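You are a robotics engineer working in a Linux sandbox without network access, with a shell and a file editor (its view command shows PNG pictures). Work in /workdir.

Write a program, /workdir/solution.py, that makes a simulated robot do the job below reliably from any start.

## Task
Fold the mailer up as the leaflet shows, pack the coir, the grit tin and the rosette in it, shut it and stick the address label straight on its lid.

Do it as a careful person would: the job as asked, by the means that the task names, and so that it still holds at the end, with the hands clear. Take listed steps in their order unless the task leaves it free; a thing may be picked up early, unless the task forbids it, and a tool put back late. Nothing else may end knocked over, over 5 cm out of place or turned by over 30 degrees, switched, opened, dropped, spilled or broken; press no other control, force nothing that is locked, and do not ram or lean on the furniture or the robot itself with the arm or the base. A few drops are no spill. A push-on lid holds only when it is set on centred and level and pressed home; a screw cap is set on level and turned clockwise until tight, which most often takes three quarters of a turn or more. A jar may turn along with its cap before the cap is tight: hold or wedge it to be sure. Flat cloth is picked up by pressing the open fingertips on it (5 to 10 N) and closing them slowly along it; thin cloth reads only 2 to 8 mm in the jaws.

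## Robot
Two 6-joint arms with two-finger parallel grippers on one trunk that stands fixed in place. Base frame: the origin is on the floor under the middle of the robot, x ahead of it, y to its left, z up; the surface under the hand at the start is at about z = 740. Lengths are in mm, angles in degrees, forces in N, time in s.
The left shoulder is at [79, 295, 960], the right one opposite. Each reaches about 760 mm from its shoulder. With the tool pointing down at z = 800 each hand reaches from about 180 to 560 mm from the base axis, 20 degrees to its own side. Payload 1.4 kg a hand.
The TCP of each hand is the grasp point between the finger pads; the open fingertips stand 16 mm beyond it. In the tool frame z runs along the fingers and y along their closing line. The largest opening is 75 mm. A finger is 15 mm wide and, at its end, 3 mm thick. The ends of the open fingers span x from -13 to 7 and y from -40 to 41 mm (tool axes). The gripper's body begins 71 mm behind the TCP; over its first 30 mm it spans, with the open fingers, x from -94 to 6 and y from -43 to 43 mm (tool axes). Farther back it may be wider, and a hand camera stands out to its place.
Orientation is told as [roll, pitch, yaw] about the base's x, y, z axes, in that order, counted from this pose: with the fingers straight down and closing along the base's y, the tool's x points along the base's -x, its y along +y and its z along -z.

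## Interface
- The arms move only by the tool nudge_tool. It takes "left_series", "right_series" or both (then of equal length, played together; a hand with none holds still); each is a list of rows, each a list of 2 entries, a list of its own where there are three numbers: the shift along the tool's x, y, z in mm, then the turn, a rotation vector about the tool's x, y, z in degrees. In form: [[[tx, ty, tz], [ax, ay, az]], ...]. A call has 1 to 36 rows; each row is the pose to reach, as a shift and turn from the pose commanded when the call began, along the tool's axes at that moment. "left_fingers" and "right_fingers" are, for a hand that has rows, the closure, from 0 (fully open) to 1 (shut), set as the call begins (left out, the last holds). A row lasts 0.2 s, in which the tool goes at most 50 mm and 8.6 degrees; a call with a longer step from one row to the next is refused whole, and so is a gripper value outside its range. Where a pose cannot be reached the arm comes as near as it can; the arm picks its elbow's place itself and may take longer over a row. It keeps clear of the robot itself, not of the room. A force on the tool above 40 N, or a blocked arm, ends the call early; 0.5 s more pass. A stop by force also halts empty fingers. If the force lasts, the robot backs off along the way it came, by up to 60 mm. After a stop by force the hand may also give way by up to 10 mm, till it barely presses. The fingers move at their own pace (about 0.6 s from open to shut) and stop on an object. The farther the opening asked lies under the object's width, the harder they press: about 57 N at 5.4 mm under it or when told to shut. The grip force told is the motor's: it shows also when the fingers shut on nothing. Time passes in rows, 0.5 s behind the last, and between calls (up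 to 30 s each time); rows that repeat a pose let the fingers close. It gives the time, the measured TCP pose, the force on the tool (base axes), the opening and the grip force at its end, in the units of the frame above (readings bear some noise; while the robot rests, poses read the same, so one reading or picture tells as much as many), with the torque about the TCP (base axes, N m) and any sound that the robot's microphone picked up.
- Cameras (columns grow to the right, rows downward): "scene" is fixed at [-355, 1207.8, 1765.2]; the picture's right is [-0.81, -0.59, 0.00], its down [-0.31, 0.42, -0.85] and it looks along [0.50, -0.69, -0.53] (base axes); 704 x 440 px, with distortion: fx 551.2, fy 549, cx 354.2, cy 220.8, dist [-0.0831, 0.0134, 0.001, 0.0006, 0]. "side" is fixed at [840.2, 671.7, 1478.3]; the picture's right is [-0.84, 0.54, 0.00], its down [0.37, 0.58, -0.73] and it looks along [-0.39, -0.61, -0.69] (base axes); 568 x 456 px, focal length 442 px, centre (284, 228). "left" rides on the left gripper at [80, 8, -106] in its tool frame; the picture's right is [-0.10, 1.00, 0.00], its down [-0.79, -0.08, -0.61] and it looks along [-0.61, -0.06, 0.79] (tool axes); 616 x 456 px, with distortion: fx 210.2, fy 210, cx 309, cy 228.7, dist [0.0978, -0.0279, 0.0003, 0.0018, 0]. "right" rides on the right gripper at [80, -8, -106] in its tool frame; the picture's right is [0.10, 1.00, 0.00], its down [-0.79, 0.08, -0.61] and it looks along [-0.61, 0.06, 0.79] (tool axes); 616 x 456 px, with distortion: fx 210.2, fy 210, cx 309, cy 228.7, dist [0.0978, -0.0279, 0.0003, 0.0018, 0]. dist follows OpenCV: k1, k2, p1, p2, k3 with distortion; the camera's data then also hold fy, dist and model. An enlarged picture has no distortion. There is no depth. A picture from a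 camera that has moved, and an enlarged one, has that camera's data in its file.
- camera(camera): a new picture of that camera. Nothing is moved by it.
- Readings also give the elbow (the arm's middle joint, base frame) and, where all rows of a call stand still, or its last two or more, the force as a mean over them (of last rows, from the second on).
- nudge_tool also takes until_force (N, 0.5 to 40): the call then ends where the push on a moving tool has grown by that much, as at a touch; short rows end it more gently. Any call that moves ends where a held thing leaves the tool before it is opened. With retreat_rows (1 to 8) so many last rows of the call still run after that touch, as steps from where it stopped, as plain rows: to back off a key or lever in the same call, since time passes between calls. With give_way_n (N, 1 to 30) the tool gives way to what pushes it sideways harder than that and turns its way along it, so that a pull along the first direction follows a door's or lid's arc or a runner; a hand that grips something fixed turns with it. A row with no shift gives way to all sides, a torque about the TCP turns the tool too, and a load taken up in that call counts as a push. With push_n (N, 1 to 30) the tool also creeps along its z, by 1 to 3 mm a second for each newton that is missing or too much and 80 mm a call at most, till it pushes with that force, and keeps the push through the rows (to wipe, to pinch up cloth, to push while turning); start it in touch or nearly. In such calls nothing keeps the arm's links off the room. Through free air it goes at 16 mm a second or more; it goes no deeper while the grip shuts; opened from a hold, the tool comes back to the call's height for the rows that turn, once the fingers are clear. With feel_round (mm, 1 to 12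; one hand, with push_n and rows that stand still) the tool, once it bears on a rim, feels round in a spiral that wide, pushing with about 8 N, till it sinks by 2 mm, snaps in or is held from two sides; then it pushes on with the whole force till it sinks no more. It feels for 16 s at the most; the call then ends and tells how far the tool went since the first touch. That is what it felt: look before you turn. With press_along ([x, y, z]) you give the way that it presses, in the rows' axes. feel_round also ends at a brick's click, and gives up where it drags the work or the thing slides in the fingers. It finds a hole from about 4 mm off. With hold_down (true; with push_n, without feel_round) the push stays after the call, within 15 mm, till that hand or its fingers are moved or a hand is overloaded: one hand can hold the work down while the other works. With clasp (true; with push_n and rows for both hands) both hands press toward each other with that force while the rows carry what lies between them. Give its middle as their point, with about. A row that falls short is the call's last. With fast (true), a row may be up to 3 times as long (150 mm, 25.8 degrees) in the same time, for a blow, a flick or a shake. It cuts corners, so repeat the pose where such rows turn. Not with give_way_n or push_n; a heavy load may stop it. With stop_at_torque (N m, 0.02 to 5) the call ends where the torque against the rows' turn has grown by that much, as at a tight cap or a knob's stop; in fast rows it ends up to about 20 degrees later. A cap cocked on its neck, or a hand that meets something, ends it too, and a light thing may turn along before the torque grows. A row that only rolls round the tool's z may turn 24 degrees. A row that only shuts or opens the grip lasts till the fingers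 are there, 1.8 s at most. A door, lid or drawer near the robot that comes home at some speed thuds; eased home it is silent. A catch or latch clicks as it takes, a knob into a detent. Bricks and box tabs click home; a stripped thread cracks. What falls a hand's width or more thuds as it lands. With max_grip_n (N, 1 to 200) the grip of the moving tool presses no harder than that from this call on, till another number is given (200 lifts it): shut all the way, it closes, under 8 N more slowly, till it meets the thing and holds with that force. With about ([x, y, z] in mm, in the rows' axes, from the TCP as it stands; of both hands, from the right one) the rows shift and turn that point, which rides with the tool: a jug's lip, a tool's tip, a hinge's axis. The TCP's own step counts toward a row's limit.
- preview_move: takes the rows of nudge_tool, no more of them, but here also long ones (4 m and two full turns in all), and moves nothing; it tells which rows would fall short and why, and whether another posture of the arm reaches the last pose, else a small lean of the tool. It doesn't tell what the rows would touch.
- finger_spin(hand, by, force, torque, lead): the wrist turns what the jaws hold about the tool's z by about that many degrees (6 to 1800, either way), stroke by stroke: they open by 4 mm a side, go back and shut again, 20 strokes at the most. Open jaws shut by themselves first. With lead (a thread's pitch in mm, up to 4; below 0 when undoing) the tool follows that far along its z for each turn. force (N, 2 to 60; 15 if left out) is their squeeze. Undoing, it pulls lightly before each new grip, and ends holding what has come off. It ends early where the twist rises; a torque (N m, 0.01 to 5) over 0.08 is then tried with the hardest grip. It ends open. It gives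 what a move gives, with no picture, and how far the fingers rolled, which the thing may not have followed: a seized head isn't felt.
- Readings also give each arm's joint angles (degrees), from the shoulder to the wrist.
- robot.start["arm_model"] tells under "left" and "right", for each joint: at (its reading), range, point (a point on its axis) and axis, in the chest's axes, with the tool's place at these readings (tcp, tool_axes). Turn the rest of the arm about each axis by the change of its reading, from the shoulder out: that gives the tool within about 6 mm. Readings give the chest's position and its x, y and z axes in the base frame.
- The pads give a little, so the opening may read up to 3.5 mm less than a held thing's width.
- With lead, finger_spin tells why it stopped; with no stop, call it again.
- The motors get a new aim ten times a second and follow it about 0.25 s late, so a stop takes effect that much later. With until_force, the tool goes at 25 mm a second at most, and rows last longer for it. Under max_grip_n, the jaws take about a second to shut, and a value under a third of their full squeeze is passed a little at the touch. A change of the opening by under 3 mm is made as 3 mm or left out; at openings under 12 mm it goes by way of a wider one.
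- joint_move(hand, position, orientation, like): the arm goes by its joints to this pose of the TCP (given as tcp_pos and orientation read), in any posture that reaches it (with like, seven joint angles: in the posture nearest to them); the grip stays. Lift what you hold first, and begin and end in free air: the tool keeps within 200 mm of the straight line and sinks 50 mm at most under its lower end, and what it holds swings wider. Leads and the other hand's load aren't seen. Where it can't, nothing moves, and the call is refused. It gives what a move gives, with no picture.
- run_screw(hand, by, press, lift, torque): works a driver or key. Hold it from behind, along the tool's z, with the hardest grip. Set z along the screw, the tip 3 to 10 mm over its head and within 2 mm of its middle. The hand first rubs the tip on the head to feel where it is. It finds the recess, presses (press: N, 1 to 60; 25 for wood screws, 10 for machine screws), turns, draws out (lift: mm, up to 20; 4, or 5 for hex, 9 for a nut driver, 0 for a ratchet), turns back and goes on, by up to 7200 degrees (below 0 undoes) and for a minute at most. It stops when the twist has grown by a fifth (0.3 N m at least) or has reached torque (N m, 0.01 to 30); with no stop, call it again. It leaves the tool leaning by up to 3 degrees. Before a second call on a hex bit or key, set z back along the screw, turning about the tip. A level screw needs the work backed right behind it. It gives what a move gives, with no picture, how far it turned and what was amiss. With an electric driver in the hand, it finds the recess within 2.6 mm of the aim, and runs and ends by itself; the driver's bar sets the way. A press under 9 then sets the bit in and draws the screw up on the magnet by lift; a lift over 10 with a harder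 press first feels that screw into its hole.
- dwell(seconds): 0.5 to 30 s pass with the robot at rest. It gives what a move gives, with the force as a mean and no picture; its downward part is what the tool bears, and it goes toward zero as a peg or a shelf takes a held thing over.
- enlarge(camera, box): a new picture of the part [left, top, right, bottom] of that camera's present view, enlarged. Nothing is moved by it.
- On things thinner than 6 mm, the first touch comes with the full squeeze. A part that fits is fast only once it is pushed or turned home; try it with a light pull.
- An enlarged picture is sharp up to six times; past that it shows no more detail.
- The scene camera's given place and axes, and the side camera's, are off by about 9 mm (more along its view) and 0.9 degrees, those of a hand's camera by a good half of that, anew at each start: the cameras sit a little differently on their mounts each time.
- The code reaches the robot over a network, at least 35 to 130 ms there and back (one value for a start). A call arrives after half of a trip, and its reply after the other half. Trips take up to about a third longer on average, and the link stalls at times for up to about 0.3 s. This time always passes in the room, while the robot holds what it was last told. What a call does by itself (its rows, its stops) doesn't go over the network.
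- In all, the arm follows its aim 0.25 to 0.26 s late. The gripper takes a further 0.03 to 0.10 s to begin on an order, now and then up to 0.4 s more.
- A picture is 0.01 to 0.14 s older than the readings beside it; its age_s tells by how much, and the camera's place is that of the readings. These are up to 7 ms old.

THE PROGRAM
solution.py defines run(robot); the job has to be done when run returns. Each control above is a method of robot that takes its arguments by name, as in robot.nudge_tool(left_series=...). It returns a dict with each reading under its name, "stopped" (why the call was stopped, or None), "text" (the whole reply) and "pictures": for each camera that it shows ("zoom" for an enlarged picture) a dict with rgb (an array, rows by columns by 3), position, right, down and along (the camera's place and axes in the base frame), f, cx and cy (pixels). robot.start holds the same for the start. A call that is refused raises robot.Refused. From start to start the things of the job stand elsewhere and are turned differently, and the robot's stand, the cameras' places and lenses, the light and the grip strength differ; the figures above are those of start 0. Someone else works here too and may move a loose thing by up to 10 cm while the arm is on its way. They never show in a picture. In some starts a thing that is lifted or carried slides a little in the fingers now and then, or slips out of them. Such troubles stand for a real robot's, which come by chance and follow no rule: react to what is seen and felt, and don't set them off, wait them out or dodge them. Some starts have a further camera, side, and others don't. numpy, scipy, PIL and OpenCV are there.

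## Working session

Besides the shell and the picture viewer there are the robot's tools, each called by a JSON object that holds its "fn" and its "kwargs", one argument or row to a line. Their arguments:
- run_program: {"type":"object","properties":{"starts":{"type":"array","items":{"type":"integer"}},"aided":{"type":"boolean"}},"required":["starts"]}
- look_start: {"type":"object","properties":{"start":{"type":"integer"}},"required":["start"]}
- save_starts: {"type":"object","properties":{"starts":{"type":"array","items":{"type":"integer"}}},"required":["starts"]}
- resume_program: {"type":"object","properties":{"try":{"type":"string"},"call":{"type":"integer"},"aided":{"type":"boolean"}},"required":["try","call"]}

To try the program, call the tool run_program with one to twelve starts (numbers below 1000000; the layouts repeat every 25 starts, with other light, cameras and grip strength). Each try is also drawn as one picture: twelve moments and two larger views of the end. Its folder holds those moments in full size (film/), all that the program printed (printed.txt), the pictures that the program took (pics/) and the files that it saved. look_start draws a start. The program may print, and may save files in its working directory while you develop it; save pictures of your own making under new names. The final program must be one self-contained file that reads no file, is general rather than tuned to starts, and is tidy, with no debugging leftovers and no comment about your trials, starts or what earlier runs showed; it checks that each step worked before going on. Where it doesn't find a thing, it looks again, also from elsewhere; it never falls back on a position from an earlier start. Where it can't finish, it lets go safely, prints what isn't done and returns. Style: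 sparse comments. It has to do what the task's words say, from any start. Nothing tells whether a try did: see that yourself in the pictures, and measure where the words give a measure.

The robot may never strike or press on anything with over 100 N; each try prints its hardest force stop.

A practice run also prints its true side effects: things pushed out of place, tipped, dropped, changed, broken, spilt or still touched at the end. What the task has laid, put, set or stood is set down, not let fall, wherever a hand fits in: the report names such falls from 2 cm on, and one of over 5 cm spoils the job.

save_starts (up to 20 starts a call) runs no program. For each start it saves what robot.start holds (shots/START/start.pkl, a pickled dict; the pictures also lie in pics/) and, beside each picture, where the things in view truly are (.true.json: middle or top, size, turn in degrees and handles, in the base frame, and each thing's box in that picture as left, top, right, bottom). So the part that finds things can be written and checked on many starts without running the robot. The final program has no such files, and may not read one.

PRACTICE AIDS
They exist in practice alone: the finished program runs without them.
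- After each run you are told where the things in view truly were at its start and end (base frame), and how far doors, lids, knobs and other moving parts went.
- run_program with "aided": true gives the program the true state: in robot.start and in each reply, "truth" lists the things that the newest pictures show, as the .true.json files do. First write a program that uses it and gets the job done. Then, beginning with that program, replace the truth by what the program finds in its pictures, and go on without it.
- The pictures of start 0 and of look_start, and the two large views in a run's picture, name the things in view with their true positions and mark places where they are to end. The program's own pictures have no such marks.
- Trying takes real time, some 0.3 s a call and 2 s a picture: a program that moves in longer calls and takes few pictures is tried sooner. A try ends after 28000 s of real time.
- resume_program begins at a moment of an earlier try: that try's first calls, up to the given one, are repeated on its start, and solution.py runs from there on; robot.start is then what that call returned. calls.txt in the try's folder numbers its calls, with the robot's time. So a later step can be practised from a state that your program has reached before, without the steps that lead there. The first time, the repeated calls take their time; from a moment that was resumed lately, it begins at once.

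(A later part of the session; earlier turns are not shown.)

View /workdir/v/a.png

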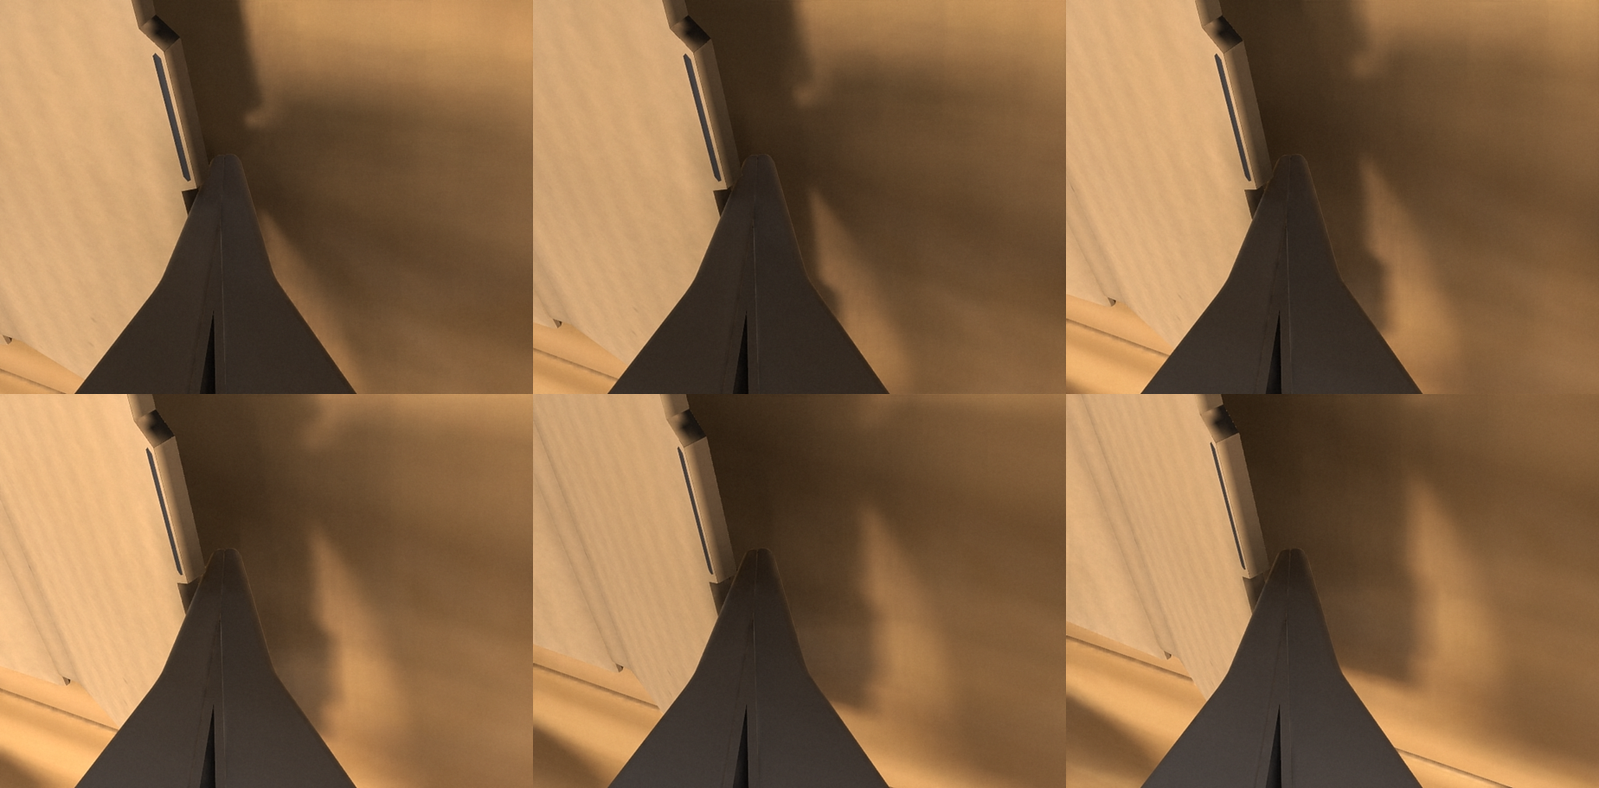

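```bash
cd /workdir && ls && cat core.py && cat steps.py
```

```text
__pycache__
cat.py
chk.py
core.py
dev.py
lg
lib0.py
model.py
pics
plotlay.py
runs
shots
solution.py
start0
steps.py
t1.py
v
vis.py
import sys, os
import numpy as np, cv2
from PIL import Image
from scipy.spatial.transform import Rotation as Rot
np.set_printoptions(precision=1,suppress=True,linewidth=170)
from lib0 import R0,ori2R,R2ori,rv,logR,unit,sd,cd,SG,LIM,fk,ik,toolR,KP,tolog,extra,proj,CAM
L,R='left','right'
OTHER={L:R,R:L}
UP=np.array([0,0,1.]); TIP=np.array([1,0,16.]); EDGE=np.array([7,0,16.])
def vec(*v): return np.array(v,float)
def lean(ta=0,tb=0):
    "direction from the fingertip to the wrist for a lean away from the robot (ta) and outward (tb)"
    return unit([np.tan(np.radians(ta)),np.tan(np.radians(tb)),1])
def slant(el,az):
    "the same from an elevation and an azimuth counted from outward toward the lid"
    return vec(cd(el)*sd(az),cd(el)*cd(az),sd(el))
class Frame:
    def __init__(s,x,y,yaw,z=740.):
        s.o=vec(x,y,z); s.yaw=yaw; s.R=rv([0,0,yaw])
    def axes(s,h): return s.R*[1,SG[h],1]
    def __call__(s,h,tip,up=UP,cam=(-1,0,0),at=TIP,pad=None):
        A=s.axes(h); T=toolR(-A@up,A@vec(*cam)); p=s.o+A@vec(*tip)-T@at
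        if pad is not None:
            d=A@vec(*pad); p=p-T[:,1]*np.sign(T[:,1]@d)*np.linalg.norm(d)
        return p,T
    def local(s,h,X): return s.axes(h).T@(X-s.o)
class Bot:
    def __init__(s,robot):
        s.r=robot; s.last=robot.start; s.cmd={}; s.th={}; s.pressed={}; s.note(robot.start)
        for h in SG: s.sync(h)
    def note(s,r):
        if 'left_tcp_pos' in r: s.last=r
        for t in r.get('truth',[]): s.th[t['name']]=t
        s.fresh={t['name'] for t in r.get('truth',[])}
        return r
    def pose(s,h): return np.array(s.last[h+'_tcp_pos']),ori2R(s.last[h+'_orientation'])
    def tip(s,h,at=TIP): p,T=s.pose(h); return p+T@at
    def F(s,h): return np.array(s.last.get(h+'_mean force',s.last[h+'_wrist_force']))
    def width(s,h): return s.last[h+'_grip_width']
    def sync(s,*hs):
        for h in hs: s.cmd[h]=s.pose(h)
    def send(s,rows,jaws={},**kw):
        N=len(next(iter(rows.values())))
        for i in range(0,N,36):
            a=dict(kw)
            for h in rows:
                p0,T0=s.cmd[h]
                a[h+'_series']=[[(T0.T@(p-p0)).round(3).tolist(),logR(T0.T@T).round(3).tolist()] for p,T in rows[h][i:i+36]]
                if h in jaws: a[h+'_fingers']=1-jaws[h]/75
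                if 'along' in kw: a['press_along']=(T0.T@unit(a.pop('along'))).round(4).tolist()
            r=s.note(s.r.nudge_tool(**a))
            for h in rows: s.cmd[h]=rows[h][i:i+36][-1]
            if 'out of reach' in r['text']: print('  SHORT',extra(r)[0][:5],extra(r)[0][64:170]); s.sync(*rows); break
            if r['stopped']:
                print('  STOP',r['stopped'][:120]); s.sync(*rows); break
        return r
    def go(s,ways,jaws={},step=25,turn=6,rest=0,**kw):
        ways={h:[s.cmd[h]]+(w if isinstance(w,list) else [w]) for h,w in ways.items()}
        rows={h:[] for h in ways}
        for k in range(1,max(len(w) for w in ways.values())):
            seg={h:(w[min(k-1,len(w)-1)],w[min(k,len(w)-1)]) for h,w in ways.items()}
            n=max(int(np.ceil(max(np.linalg.norm(b[0]-a[0])/step,np.linalg.norm(logR(a[1].T@b[1]))/turn,1e-3))) for a,b in seg.values())
            for h,(a,b) in seg.items():
                d=logR(a[1].T@b[1])
                rows[h]+=[(a[0]+(b[0]-a[0])*i/n,a[1]@rv(d*i/n)) for i in range(1,n+1)]
        return s.send({h:w+w[-1:]*rest for h,w in rows.items()},jaws,**kw)
    def shift(s,ways,jaws={},**kw):
        return s.send({h:[(s.cmd[h][0]+d,s.cmd[h][1]) for d in ds] for h,ds in ways.items()},jaws,**kw)
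    def settle(s,goals,tries=2,tol=1.2):
        for i in range(tries):
            e={h:g[0]-s.pose(h)[0] for h,g in goals.items()}
            if max(np.linalg.norm(v) for v in e.values())<tol: break
            s.shift({h:[v*.8]*2 for h,v in e.items()})
        for h,g in goals.items(): s.cmd[h]=(np.array(g[0]),s.cmd[h][1])
    def turn(s,h,axis,angle,at,step=3,jaws={},rest=1,**kw):
        p,T=s.cmd[h]; c=p+T@at; n=int(abs(angle)/step)+1
        Rs=[rv(axis*angle*min(1,i/n)) for i in range(1,n+1+rest)]
        return s.send({h:[(c+Q@(p-c),Q@T) for Q in Rs]},jaws,**kw)
    def give(s,h,F,at=TIP):
        "command shift that makes a fingertip push with the force F"
        P,A,T=fk(h,np.array(s.last[h+'_joint angles'])[[0,1,3,4,5,6]])
        J=np.cross(A,(P[6]+T@at-P[:6])/1000).T
        return 1000*J@((J.T@vec(*F))/KP)
    def feel(s,h,force=8):
        "lowers the hand till it stands on something"
        for rows in (5,3,3,3,3,3):
            z=s.tip(h)[2]; s.shift({h:[0*UP]*rows},push_n=force,along=-UP)
            if z-s.tip(h)[2]<1 or s.F(h)[2]>force+1: return True
    def hold(s,h,force=22,brace=0*UP):
        s.feel(h); s.pressed[h]=0*UP; more=force-8
        for i in range(3):
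            g=s.give(h,-UP*more+brace*(i==0)); n=int(np.linalg.norm(g)/8)+1; s.pressed[h]=s.pressed[h]+g
            s.shift({h:[g*min(1,i/n) for i in range(1,n+2)]})
            more=force+2-s.F(h)[2]
            if more<5: break
    def unhold(s,h,up=50):
        g=s.pressed.pop(h,0*UP); s.shift({h:[-g/2,-g,-g]+[-g+UP*up*i/3 for i in (1,2,3,3)]}); s.sync(h)
    # development aids
    def pic(s,cam,name=None):
        p=s.note(s.r.camera(camera=cam))['pictures'][cam]
        if name: Image.fromarray(p['rgb']).save(name+'.png')
        return p
    def zoom(s,cam,X,w,name):
        if not hasattr(s,'cams'): s.cams=dict(s.r.start.get('pictures',{}))
        if cam not in s.cams: s.cams[cam]=s.pic(cam)
        c=proj(s.cams[cam],X); H,W=s.cams[cam]['rgb'].shape[:2]
        h=w*H/W; x=np.clip(c[0],w,W-w); y=np.clip(c[1],h,H-h)
        p=s.note(s.r.enlarge(camera=cam,box=[int(x-w),int(y-h),int(x+w),int(y+h)]))['pictures']['zoom']
        Image.fromarray(p['rgb']).save(name+'.png'); return p
    def truth(s):
        m=s.th['mailer']; return Frame(m['centre'][0],m['centre'][1],m['yaw']+90)
    def st(s,M,tag,h,*names,at=EDGE):
        m=s.th['mailer']; d=M.R.T@(np.array(m['centre'])-M.o)
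        A=' '.join('%s=%s'%(''.join(w[0] for w in n.split()),'%.0f'%s.th['mailer '+n]['now'] if 'mailer '+n in s.fresh else '?') for n in names)
        print(tag,h[0],M.local(h,s.tip(h,at)).round(),'F',s.F(h).round(),'w%.0f'%s.width(h),'oF%.0f'%s.F(OTHER[h])[2],A,'u',np.degrees(np.arcsin(M.axes(h).T@-s.pose(h)[1][:,2])).round().astype(int)[:2],*([np.array(s.last[h+'_joint angles'])[[0,1,3,4,5,6]].round().astype(int)] if getattr(s,'q',0) else []),'M %.0f %.0f %.0f r%.0f t%.0f'%(*d,m['yaw']+90-M.yaw,m['tilt']))
    def all(s):
        m=s.th['mailer']
        print('  ALL',' | '.join(f"{n[7:]} {t['now']:.0f}" for n,t in s.th.items() if 'now' in t and abs(t['now'])>2 and n in s.fresh),'| M',m['centre'],m['yaw']+90,m['tilt'])
def lead(h,pose,F,at=EDGE):
    "the command that brings a fingertip to this pose against the force F"
    P,A,T=fk(h,ik(h,*pose)[0]); J=np.cross(A,(P[6]+T@at-P[:6])/1000).T
    return pose[0]+1000*J@((J.T@F)/KP),pose[1]
from core import *
def drag(B,M,T,pts=(10,135,0)):
    at=lambda F,h,z: (F(h,vec(*pts)+UP*z)[0]+(F.R@R0-R0)@TIP,R0)
    B.go({h:[at(M,h,70),at(M,h,14)] for h in SG},{h:0 for h in SG},rest=1)
    B.shift({h:[0*UP]*7 for h in SG},push_n=5)
    goal={h:B.pose(h)[0]+at(T,h,0)[0]-at(M,h,0)[0] for h in SG}
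    for i in range(4):
        d={h:(goal[h]-B.pose(h)[0])*[1,1,0] for h in SG}; far=max(np.linalg.norm(v) for v in d.values())
        if far<4: break
        n=int(far/12)+1
        B.shift({h:[d[h]*min(1,i/n) for i in range(1,n+2)] for h in SG},push_n=5); B.st(T,'drag',L,at=TIP); B.st(T,'drag',R,at=TIP)
    B.shift({h:[UP*z for z in (15,40,70,70)] for h in SG}); B.sync(L,R); B.st(T,'up',L,at=TIP)
def hinge(a,b,th,r,rw=0,e=0):
    "a point of the lid assembly and its axes, with the back wall at th degrees"
    rh=vec(cd(th),0,sd(th)); n=vec(-sd(th),0,cd(th)); w=vec(0,cd(e),0)+n*sd(e)
    return vec(a,b,1.5)+r*rh+rw*w,rh,n,w
def lift_wing(B,M):
    s=lambda t: B.st(M,t,L,'left lid wing','lid','back wall')
    W=lambda b,z: M(L,(205,b,z),lean(-15,12),at=EDGE,pad=(0,15,0)); H=lambda z: M(R,(200,60,z),lean(-15,10))
    B.go({L:[W(166,100),W(166,12)],R:[H(100),H(16)]},{L:30,R:0},rest=1)
    B.hold(R,24); B.feel(L,5); s('down')
    B.shift({L:[M.R@(0,-min(40,7*i),0) for i in range(1,8)]},push_n=5,along=-UP); s('pre')
    B.cmd[L]=W(126,-3+B.give(L,-7*UP)[2])
    B.go({L:[W(*w) for w in [(126,6),(123,18),(118,29),(115,35)]]},step=6); s('up')
    B.go({L:[W(150,44),W(178,48)]},step=12,rest=1); s('off'); B.sync(L)
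def wing_pose(M,wall,lid,e,inc=0,rw=38,d=(0,0,0),r=59):
    p,rh,n,w=hinge(64+69*cd(wall),93,lid,r,rw,e)
    return M(L,p+UP*69*sd(wall)+d,w*cd(inc)+rh*sd(inc),-rh,EDGE)
def pinch_wing(B,M,e=35):
    s=lambda t: B.st(M,t,L,'left lid wing','lid','back wall')
    G=lambda *a,**k: wing_pose(M,*a,**k)
    B.go({L:[G(0,0,e,d=(0,34,30)),G(0,0,e,d=(0,32,3))]},{L:46},rest=1); B.settle({L:G(0,0,e,d=(0,32,0))}); s('set')
    B.go({L:G(0,0,e)},step=8,rest=1); s('in')
    B.go({L:G(0,0,e)},{L:0},rest=4); s('shut')
    B.unhold(R,60); s('free')
    H=lambda z: M(R,(-35,35,z),lean(-20,10),(0,1,0))
    B.go({R:[H(80),H(14)]},rest=1); B.hold(R,24); s('held')
def carry(B,M,ahead=65):
    s=lambda t: B.st(M,t,L,'left lid wing','lid','back wall')
    G=lambda th,e,inc=0,**k: wing_pose(M,th,th,e,inc,**k)
    B.go({L:[G(*v) for v in [(12,33),(25,30),(45,26,3),(70,20,10),(90,15,22),(106,8,32)]]},step=10,rest=1); s(106)
    B.go({L:[G(*v) for v in [(80,12,28),(52,16,20)]]},step=15,rest=1); s('rest')
    B.unhold(R,60); s('free')
    M=Frame(*(M.o+M.R@(ahead,0,0))[:2],M.yaw)
    H=lambda z: M(R,(0,213,z))
    B.go({L:G(52,16,20),R:[H(90)]},{R:40},step=15); s('moved')
    B.go({R:H(14)},rest=1); B.hold(R,24); s('held')
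    for w in [[(70,14,24),(90,12,28),(115,0,38)],[(135,-5,45)],[(145,-10,48)],[(152,-14,48)]]:
        B.go({L:[G(*v) for v in w]},step=10,rest=1); s(w[-1])
    B.zoom('scene',M.o+(40,0,60),130,'s1')
    for i in range(2):
        B.go({L:[G(135,-5,45),G(115,0,40),G(135,-5,45),G(152,-14,48)]},step=15,rest=1); s('again')
    B.go({L:[G(*v) for v in [(135,-5,45),(115,0,40),(95,8,35),(76,14,30)]]},step=15,rest=1); s('back')
    p,T=B.cmd[L]; B.go({L:(p,T)},{L:45},rest=3); B.go({L:(p-T[:,2]*45,T)},step=15); s('off')
    B.unhold(R,60); s('free')
    B.zoom('scene',M.o+(40,0,60),130,'s2')
def side_hold(M,h,z): return M(h,(0,213,z))
def base_hold(M,h,z): return M(h,(36,52,z),lean(-7,28),(0,1,0))
def front_pose(M,a,z,w,b=30,ta=-12,tb=15): return M(L,(a,b,z),lean(ta,tb),(0,1,0),EDGE,pad=(-w/2,0,0))
def catch_edge(B,h,d,load=24):
    "slide along the table against an edge; gives how far the finger went"
    B.feel(h,5); p0=B.pose(h)[0]; c0=B.cmd[h][0]; more=16+load
    for i in range(3):
        n=int(more/7)+1
        B.shift({h:[d*more*min(1,i/n) for i in range(1,n+2)]},push_n=5,along=-UP)
        went=(B.pose(h)[0]-p0)@d; more=load-((B.cmd[h][0]-c0)@d-went)
        if more<4: break
    return went
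def arc(B,h,d,r,angles,fade=lambda t:0,**kw):
    p,T=B.cmd[h]; up=B.give(h,UP*7)[2]
    return [(p+d*(r*(1-cd(t))-fade(t))+UP*(r*sd(t)+up),T) for t in angles]
def front_wall(B,M):
    s=lambda t: B.st(M,t,L,'front wall','back wall')
    W=lambda a,z,b=30,tb=15: front_pose(M,a,z,30,b,tb=tb)
    B.go({L:[W(-144,120),W(-144,12)],R:[base_hold(M,R,120),base_hold(M,R,14)]},{L:30,R:0},rest=1)
    B.hold(R,24); d=M.R[:,0]; print(catch_edge(B,L,d)); s('pre')
    A=arc(B,L,d,69,[0,10,20,30,40,50],lambda t:t*.2)
    B.go({L:A[:3]},step=4); s('up')
    B.go({L:A[3:]},step=6); s('up')
    B.sync(L)
    B.go({L:[W(*w) for w in [(-75,46,45,18)]]},step=6); s('up')
    B.go({L:[W(*w) for w in [(-55,44,75,22)]]},step=6,rest=1); s('up')
    W=lambda th,r: front_pose(M,-64-r*cd(th),r*sd(th)+3,75,88,-10,24)
    B.go({L:[W(110,46)]},{L:75},step=6,rest=1); s(110)
    for v in [(130,46),(150,44),(165,42)]:
        B.go({L:[W(*v)]},step=8,rest=1); s(v)
    B.zoom('scene',M.o+(0,0,40),130,'s1')
    B.go({L:[W(130,50),W(90,55),W(70,70),W(80,130)]},step=15,rest=1); s('off')
    B.unhold(R,60); s('free')
    B.zoom('scene',M.o+(0,0,40),130,'s2')

def pry(B,M,h,edge,d,cam,side=0,angle=40,s=lambda t:0,wait=0,force=24,grip=9,w=75):
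    "one fingertip pins the card at a crease, the other squeezes the flap's edge, and the hand rolls the flap up"
    d=vec(*d); up=unit(UP-d*.1+vec(*cam)*side)
    W=lambda z: M(h,vec(*edge,z)-d*8,up,cam,TIP,pad=-d*w/2)
    B.go({h:[W(100),W(12)]},{h:w},rest=1)
    d=M.axes(h)@d; ax=np.cross(UP,d); k=np.sign(B.cmd[h][1][:,1]@d); outer,inner=TIP-(0,w/2*k,0),TIP+(0,w/2*k,0)
    B.feel(h); s('down'); p0=B.pose(h)[0]
    B.shift({h:[d*min(24,5*i) for i in range(1,8)]},push_n=3,along=-UP); s('slid')
    B.shift({h:[-d*(18-(B.pose(h)[0]-p0)@d)]*2},push_n=3,along=-UP); s('eased')
    B.shift({h:[0*UP]*5},push_n=force,along=-UP); s('pressed')
    for i in range(12):
        share=.5-np.array(B.last[h+'_moment'])@ax/(w/1000*B.F(h)[2]); print(' %.2f'%share,end='')
        if share>.6: break
        B.turn(h,ax,1.2,outer,push_n=force,along=-UP,rest=1)
    B.shift({h:[0*UP]*6},{h:0},push_n=force,along=-UP,max_grip_n=grip); s('shut')
    if B.width(h)<62: raise SystemExit('missed')
    B.turn(h,ax,angle,inner,step=3,push_n=force,along=-UP); s('roll')
    if wait: B.note(B.r.dwell(seconds=wait)); s('wait')
    B.shift({h:[0*UP]*2},{h:75},max_grip_n=200); s('open')
    B.sync(h); B.shift({h:[(UP-d*.4)*z for z in (4,8,12,25,40)]}); B.sync(h); s('off')
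def front_push(B,M):
    s=lambda t: B.st(M,t,L,'front wall','back wall')
    def W(a,z,fa=0,fz=0,tb=15,az=0,b=34):
        c=vec(sd(az),cd(az),0)
        return lead(L,M(L,(a,b,z),lean(-18,tb),c,EDGE,pad=np.cross(UP,c)*15),M.R@(fa,0,fz))
    H=lambda z: M(R,(20,10,z),lean(-8,30),(-sd(20),cd(20),0))
    B.go({L:[W(-125,100),W(-144,60),W(-144,8)],R:[H(120),H(120),H(14)]},{L:30,R:0},rest=1); s('near')
    B.hold(R,26)
    B.go({L:W(-130,2,5)},step=6,rest=1); s('under')
    for v in [(-126,15,6,3),(-117,27,6,3),(-97,33,6,3,20),(-78,42,6.5,2,25,10),(-64,48,6.3,0,30,25,30),(-38,45,5,-3,38,50,26),(-21,30,3.3,-4.7,38,55,26),(-15,20,2,-5.5,38,55,26)]:
        B.go({L:W(*v)},step=6,rest=1); s(v[:2])
    B.zoom('scene',M.o+(0,0,40),130,'s1')
    B.go({L:[W(*v) for v in [(-42,48,0,0,38,50,26),(-70,50,0,0,30,25,30),(-100,60,0,0,20),(-100,130)]]},step=15,rest=1); s('off')
    B.unhold(R,60); s('free')
    B.zoom('scene',M.o+(0,0,40),130,'s2')
def heading(c): return vec(sd(c),cd(c),0)
def ear_pose(M,h,e,eps,r,wall=78,z=32,off=4,c=205,ta=-6,tb=12,F=0):
    "e is -1 for a front ear and 1 for a back ear"
    n=vec(-e*cd(eps),-sd(eps),0); p=vec(e*(64+z/np.tan(np.radians(wall))-r*sd(eps)),100+r*cd(eps),z)-n*off
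    return lead(h,M(h,p,lean(ta,tb),heading(c),vec(4,0,16)),M.axes(h)@n*F)
def hold_pose(M,h,z): return M(h,(10,10,z),lean(-8,30),heading(-20))
def ears(B,M,h,which=((-1,'front'),(1,'back'))):
    o=OTHER[h]
    B.go({h:M(h,(-90,165,130),lean(-6,8),heading(205)),o:[hold_pose(M,o,130),hold_pose(M,o,14)]},{h:0,o:0},rest=1); B.hold(o,26)
    for e,n in which:
        s=lambda t: B.st(M,t,h,'%s %s ear'%(h,n),n+' wall',at=vec(4,0,16))
        c=198 if e<0 else 190
        P=lambda eps,r,off=4,F=2,z=36: ear_pose(M,h,e,eps,r,78,z,off,c,-6-max(0,e)*eps/13,8+eps/10,F)
        B.go({h:[P(0,52,22,0,100),P(0,50,22,0)] if e<0 else [P(20,80,-20,0,85),P(0,82,42,0,85),P(0,80,42,0),P(0,52,42,0),P(0,50,10,0)]},rest=1)
        B.go({h:[P(*v) for v in [(20,48),(45,46),(70,45),(90,44),(120,44),(150,44)]]},step=8,rest=1); s('in')
        B.go({h:[P(110,44,4,0),P(70,48,8,0),P(55,55,12,0),P(55,55,12,0,90)]},step=15,rest=1); s('off')
    B.zoom('scene',M.o+(0,0,40),130,'s'+h)
    B.unhold(o,110)
def mid_hold(M,h,z): return M(h,(-25,35,z),lean(-10,12))
def side_pose(M,h,b,z,tb,w=0,F=(0,0),k=-1,ta=-10,a=-8):
    "k is -1 for the inner finger and 1 for the outer one"
    up=unit(vec(0,sd(tb),cd(tb))+(np.tan(np.radians(ta)),0,0))
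    return lead(h,M(h,(a,b,z),up,at=TIP,pad=vec(0,k*cd(tb),-k*sd(tb))*(w/2+1e-3)),M.axes(h)@vec(0,*F),TIP)
def side_wall(B,M,h):
    o=OTHER[h]; s=lambda t: B.st(M,t,h,h+' outer wall',h+' wall top',h+' inner wall',h+' front ear',h+' back ear','front wall','back wall',at=TIP)
    S=lambda *a,**k: side_pose(M,h,*a,**k)
    B.go({h:[S(250,80,15),S(266,50,26),S(264,8,26)],o:[mid_hold(M,o,120),mid_hold(M,o,120),mid_hold(M,o,14)]},{h:0,o:0},rest=1); B.hold(o,26); s('near')
    for w in [[(242,3,26,0,(-3,0))],[(240,20,26,0,(-3,1)),(235,38,26,0,(-3,1))],[(222,56,28,0,(-2,1)),(205,74,30,0,(-2,1))],[(180,92,32,0,(-1,1)),(145,112,35,0,(-2,0))],[(106,122,40,0,(-3,0))]]:
        B.go({h:[S(*v) for v in w]},step=8,rest=1); s(w[-1][:2]); need(B,h+' outer wall',(w[-1][1]-20)/10)
    B.go({h:S(106,124,45,75,(-3,0))},{h:75},rest=1); s('open')
    B.zoom('scene',M.o+(0,0,40),130,'s1')
    for v in [(72,108,45,75,(-3,-2)),(54,74,45,75,(0,-4))]:
        B.go({h:S(*v)},step=8,rest=1); s(v[:2])
    B.zoom('scene',M.o+(0,0,40),130,'s2')
    for w,tb in [(60,36),(45,27),(30,16),(18,6),(0,0)]:
        B.go({h:S(105,24,tb,max(w,10),(-4,0),1)},{h:w},rest=2,max_grip_n=30); s(w); print(extra(B.last)[:2])
    B.zoom('scene',M.o+(0,0,40),130,'s3')
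    B.go({h:S(100,24,0,0)},{h:40},rest=2,max_grip_n=200); s('open')
    B.go({h:S(100,110,0,0)},rest=1); s('up')
    B.unhold(o,110); s('free')
    B.zoom('scene',M.o+(0,0,40),130,'s4')
def need(B,name,least):
    if 'mailer '+name in B.fresh and B.th['mailer '+name]['now']<least: raise SystemExit('FAILED '+name)
def side_pry(B,M,h):
    s=lambda t: B.st(M,t,h,h+' outer wall',h+' wall top',h+' inner wall',at=TIP)
    pry(B,M,h,(-32,250),(0,-1,0),(-1,0,0),side=.1,angle=38,s=s)
```

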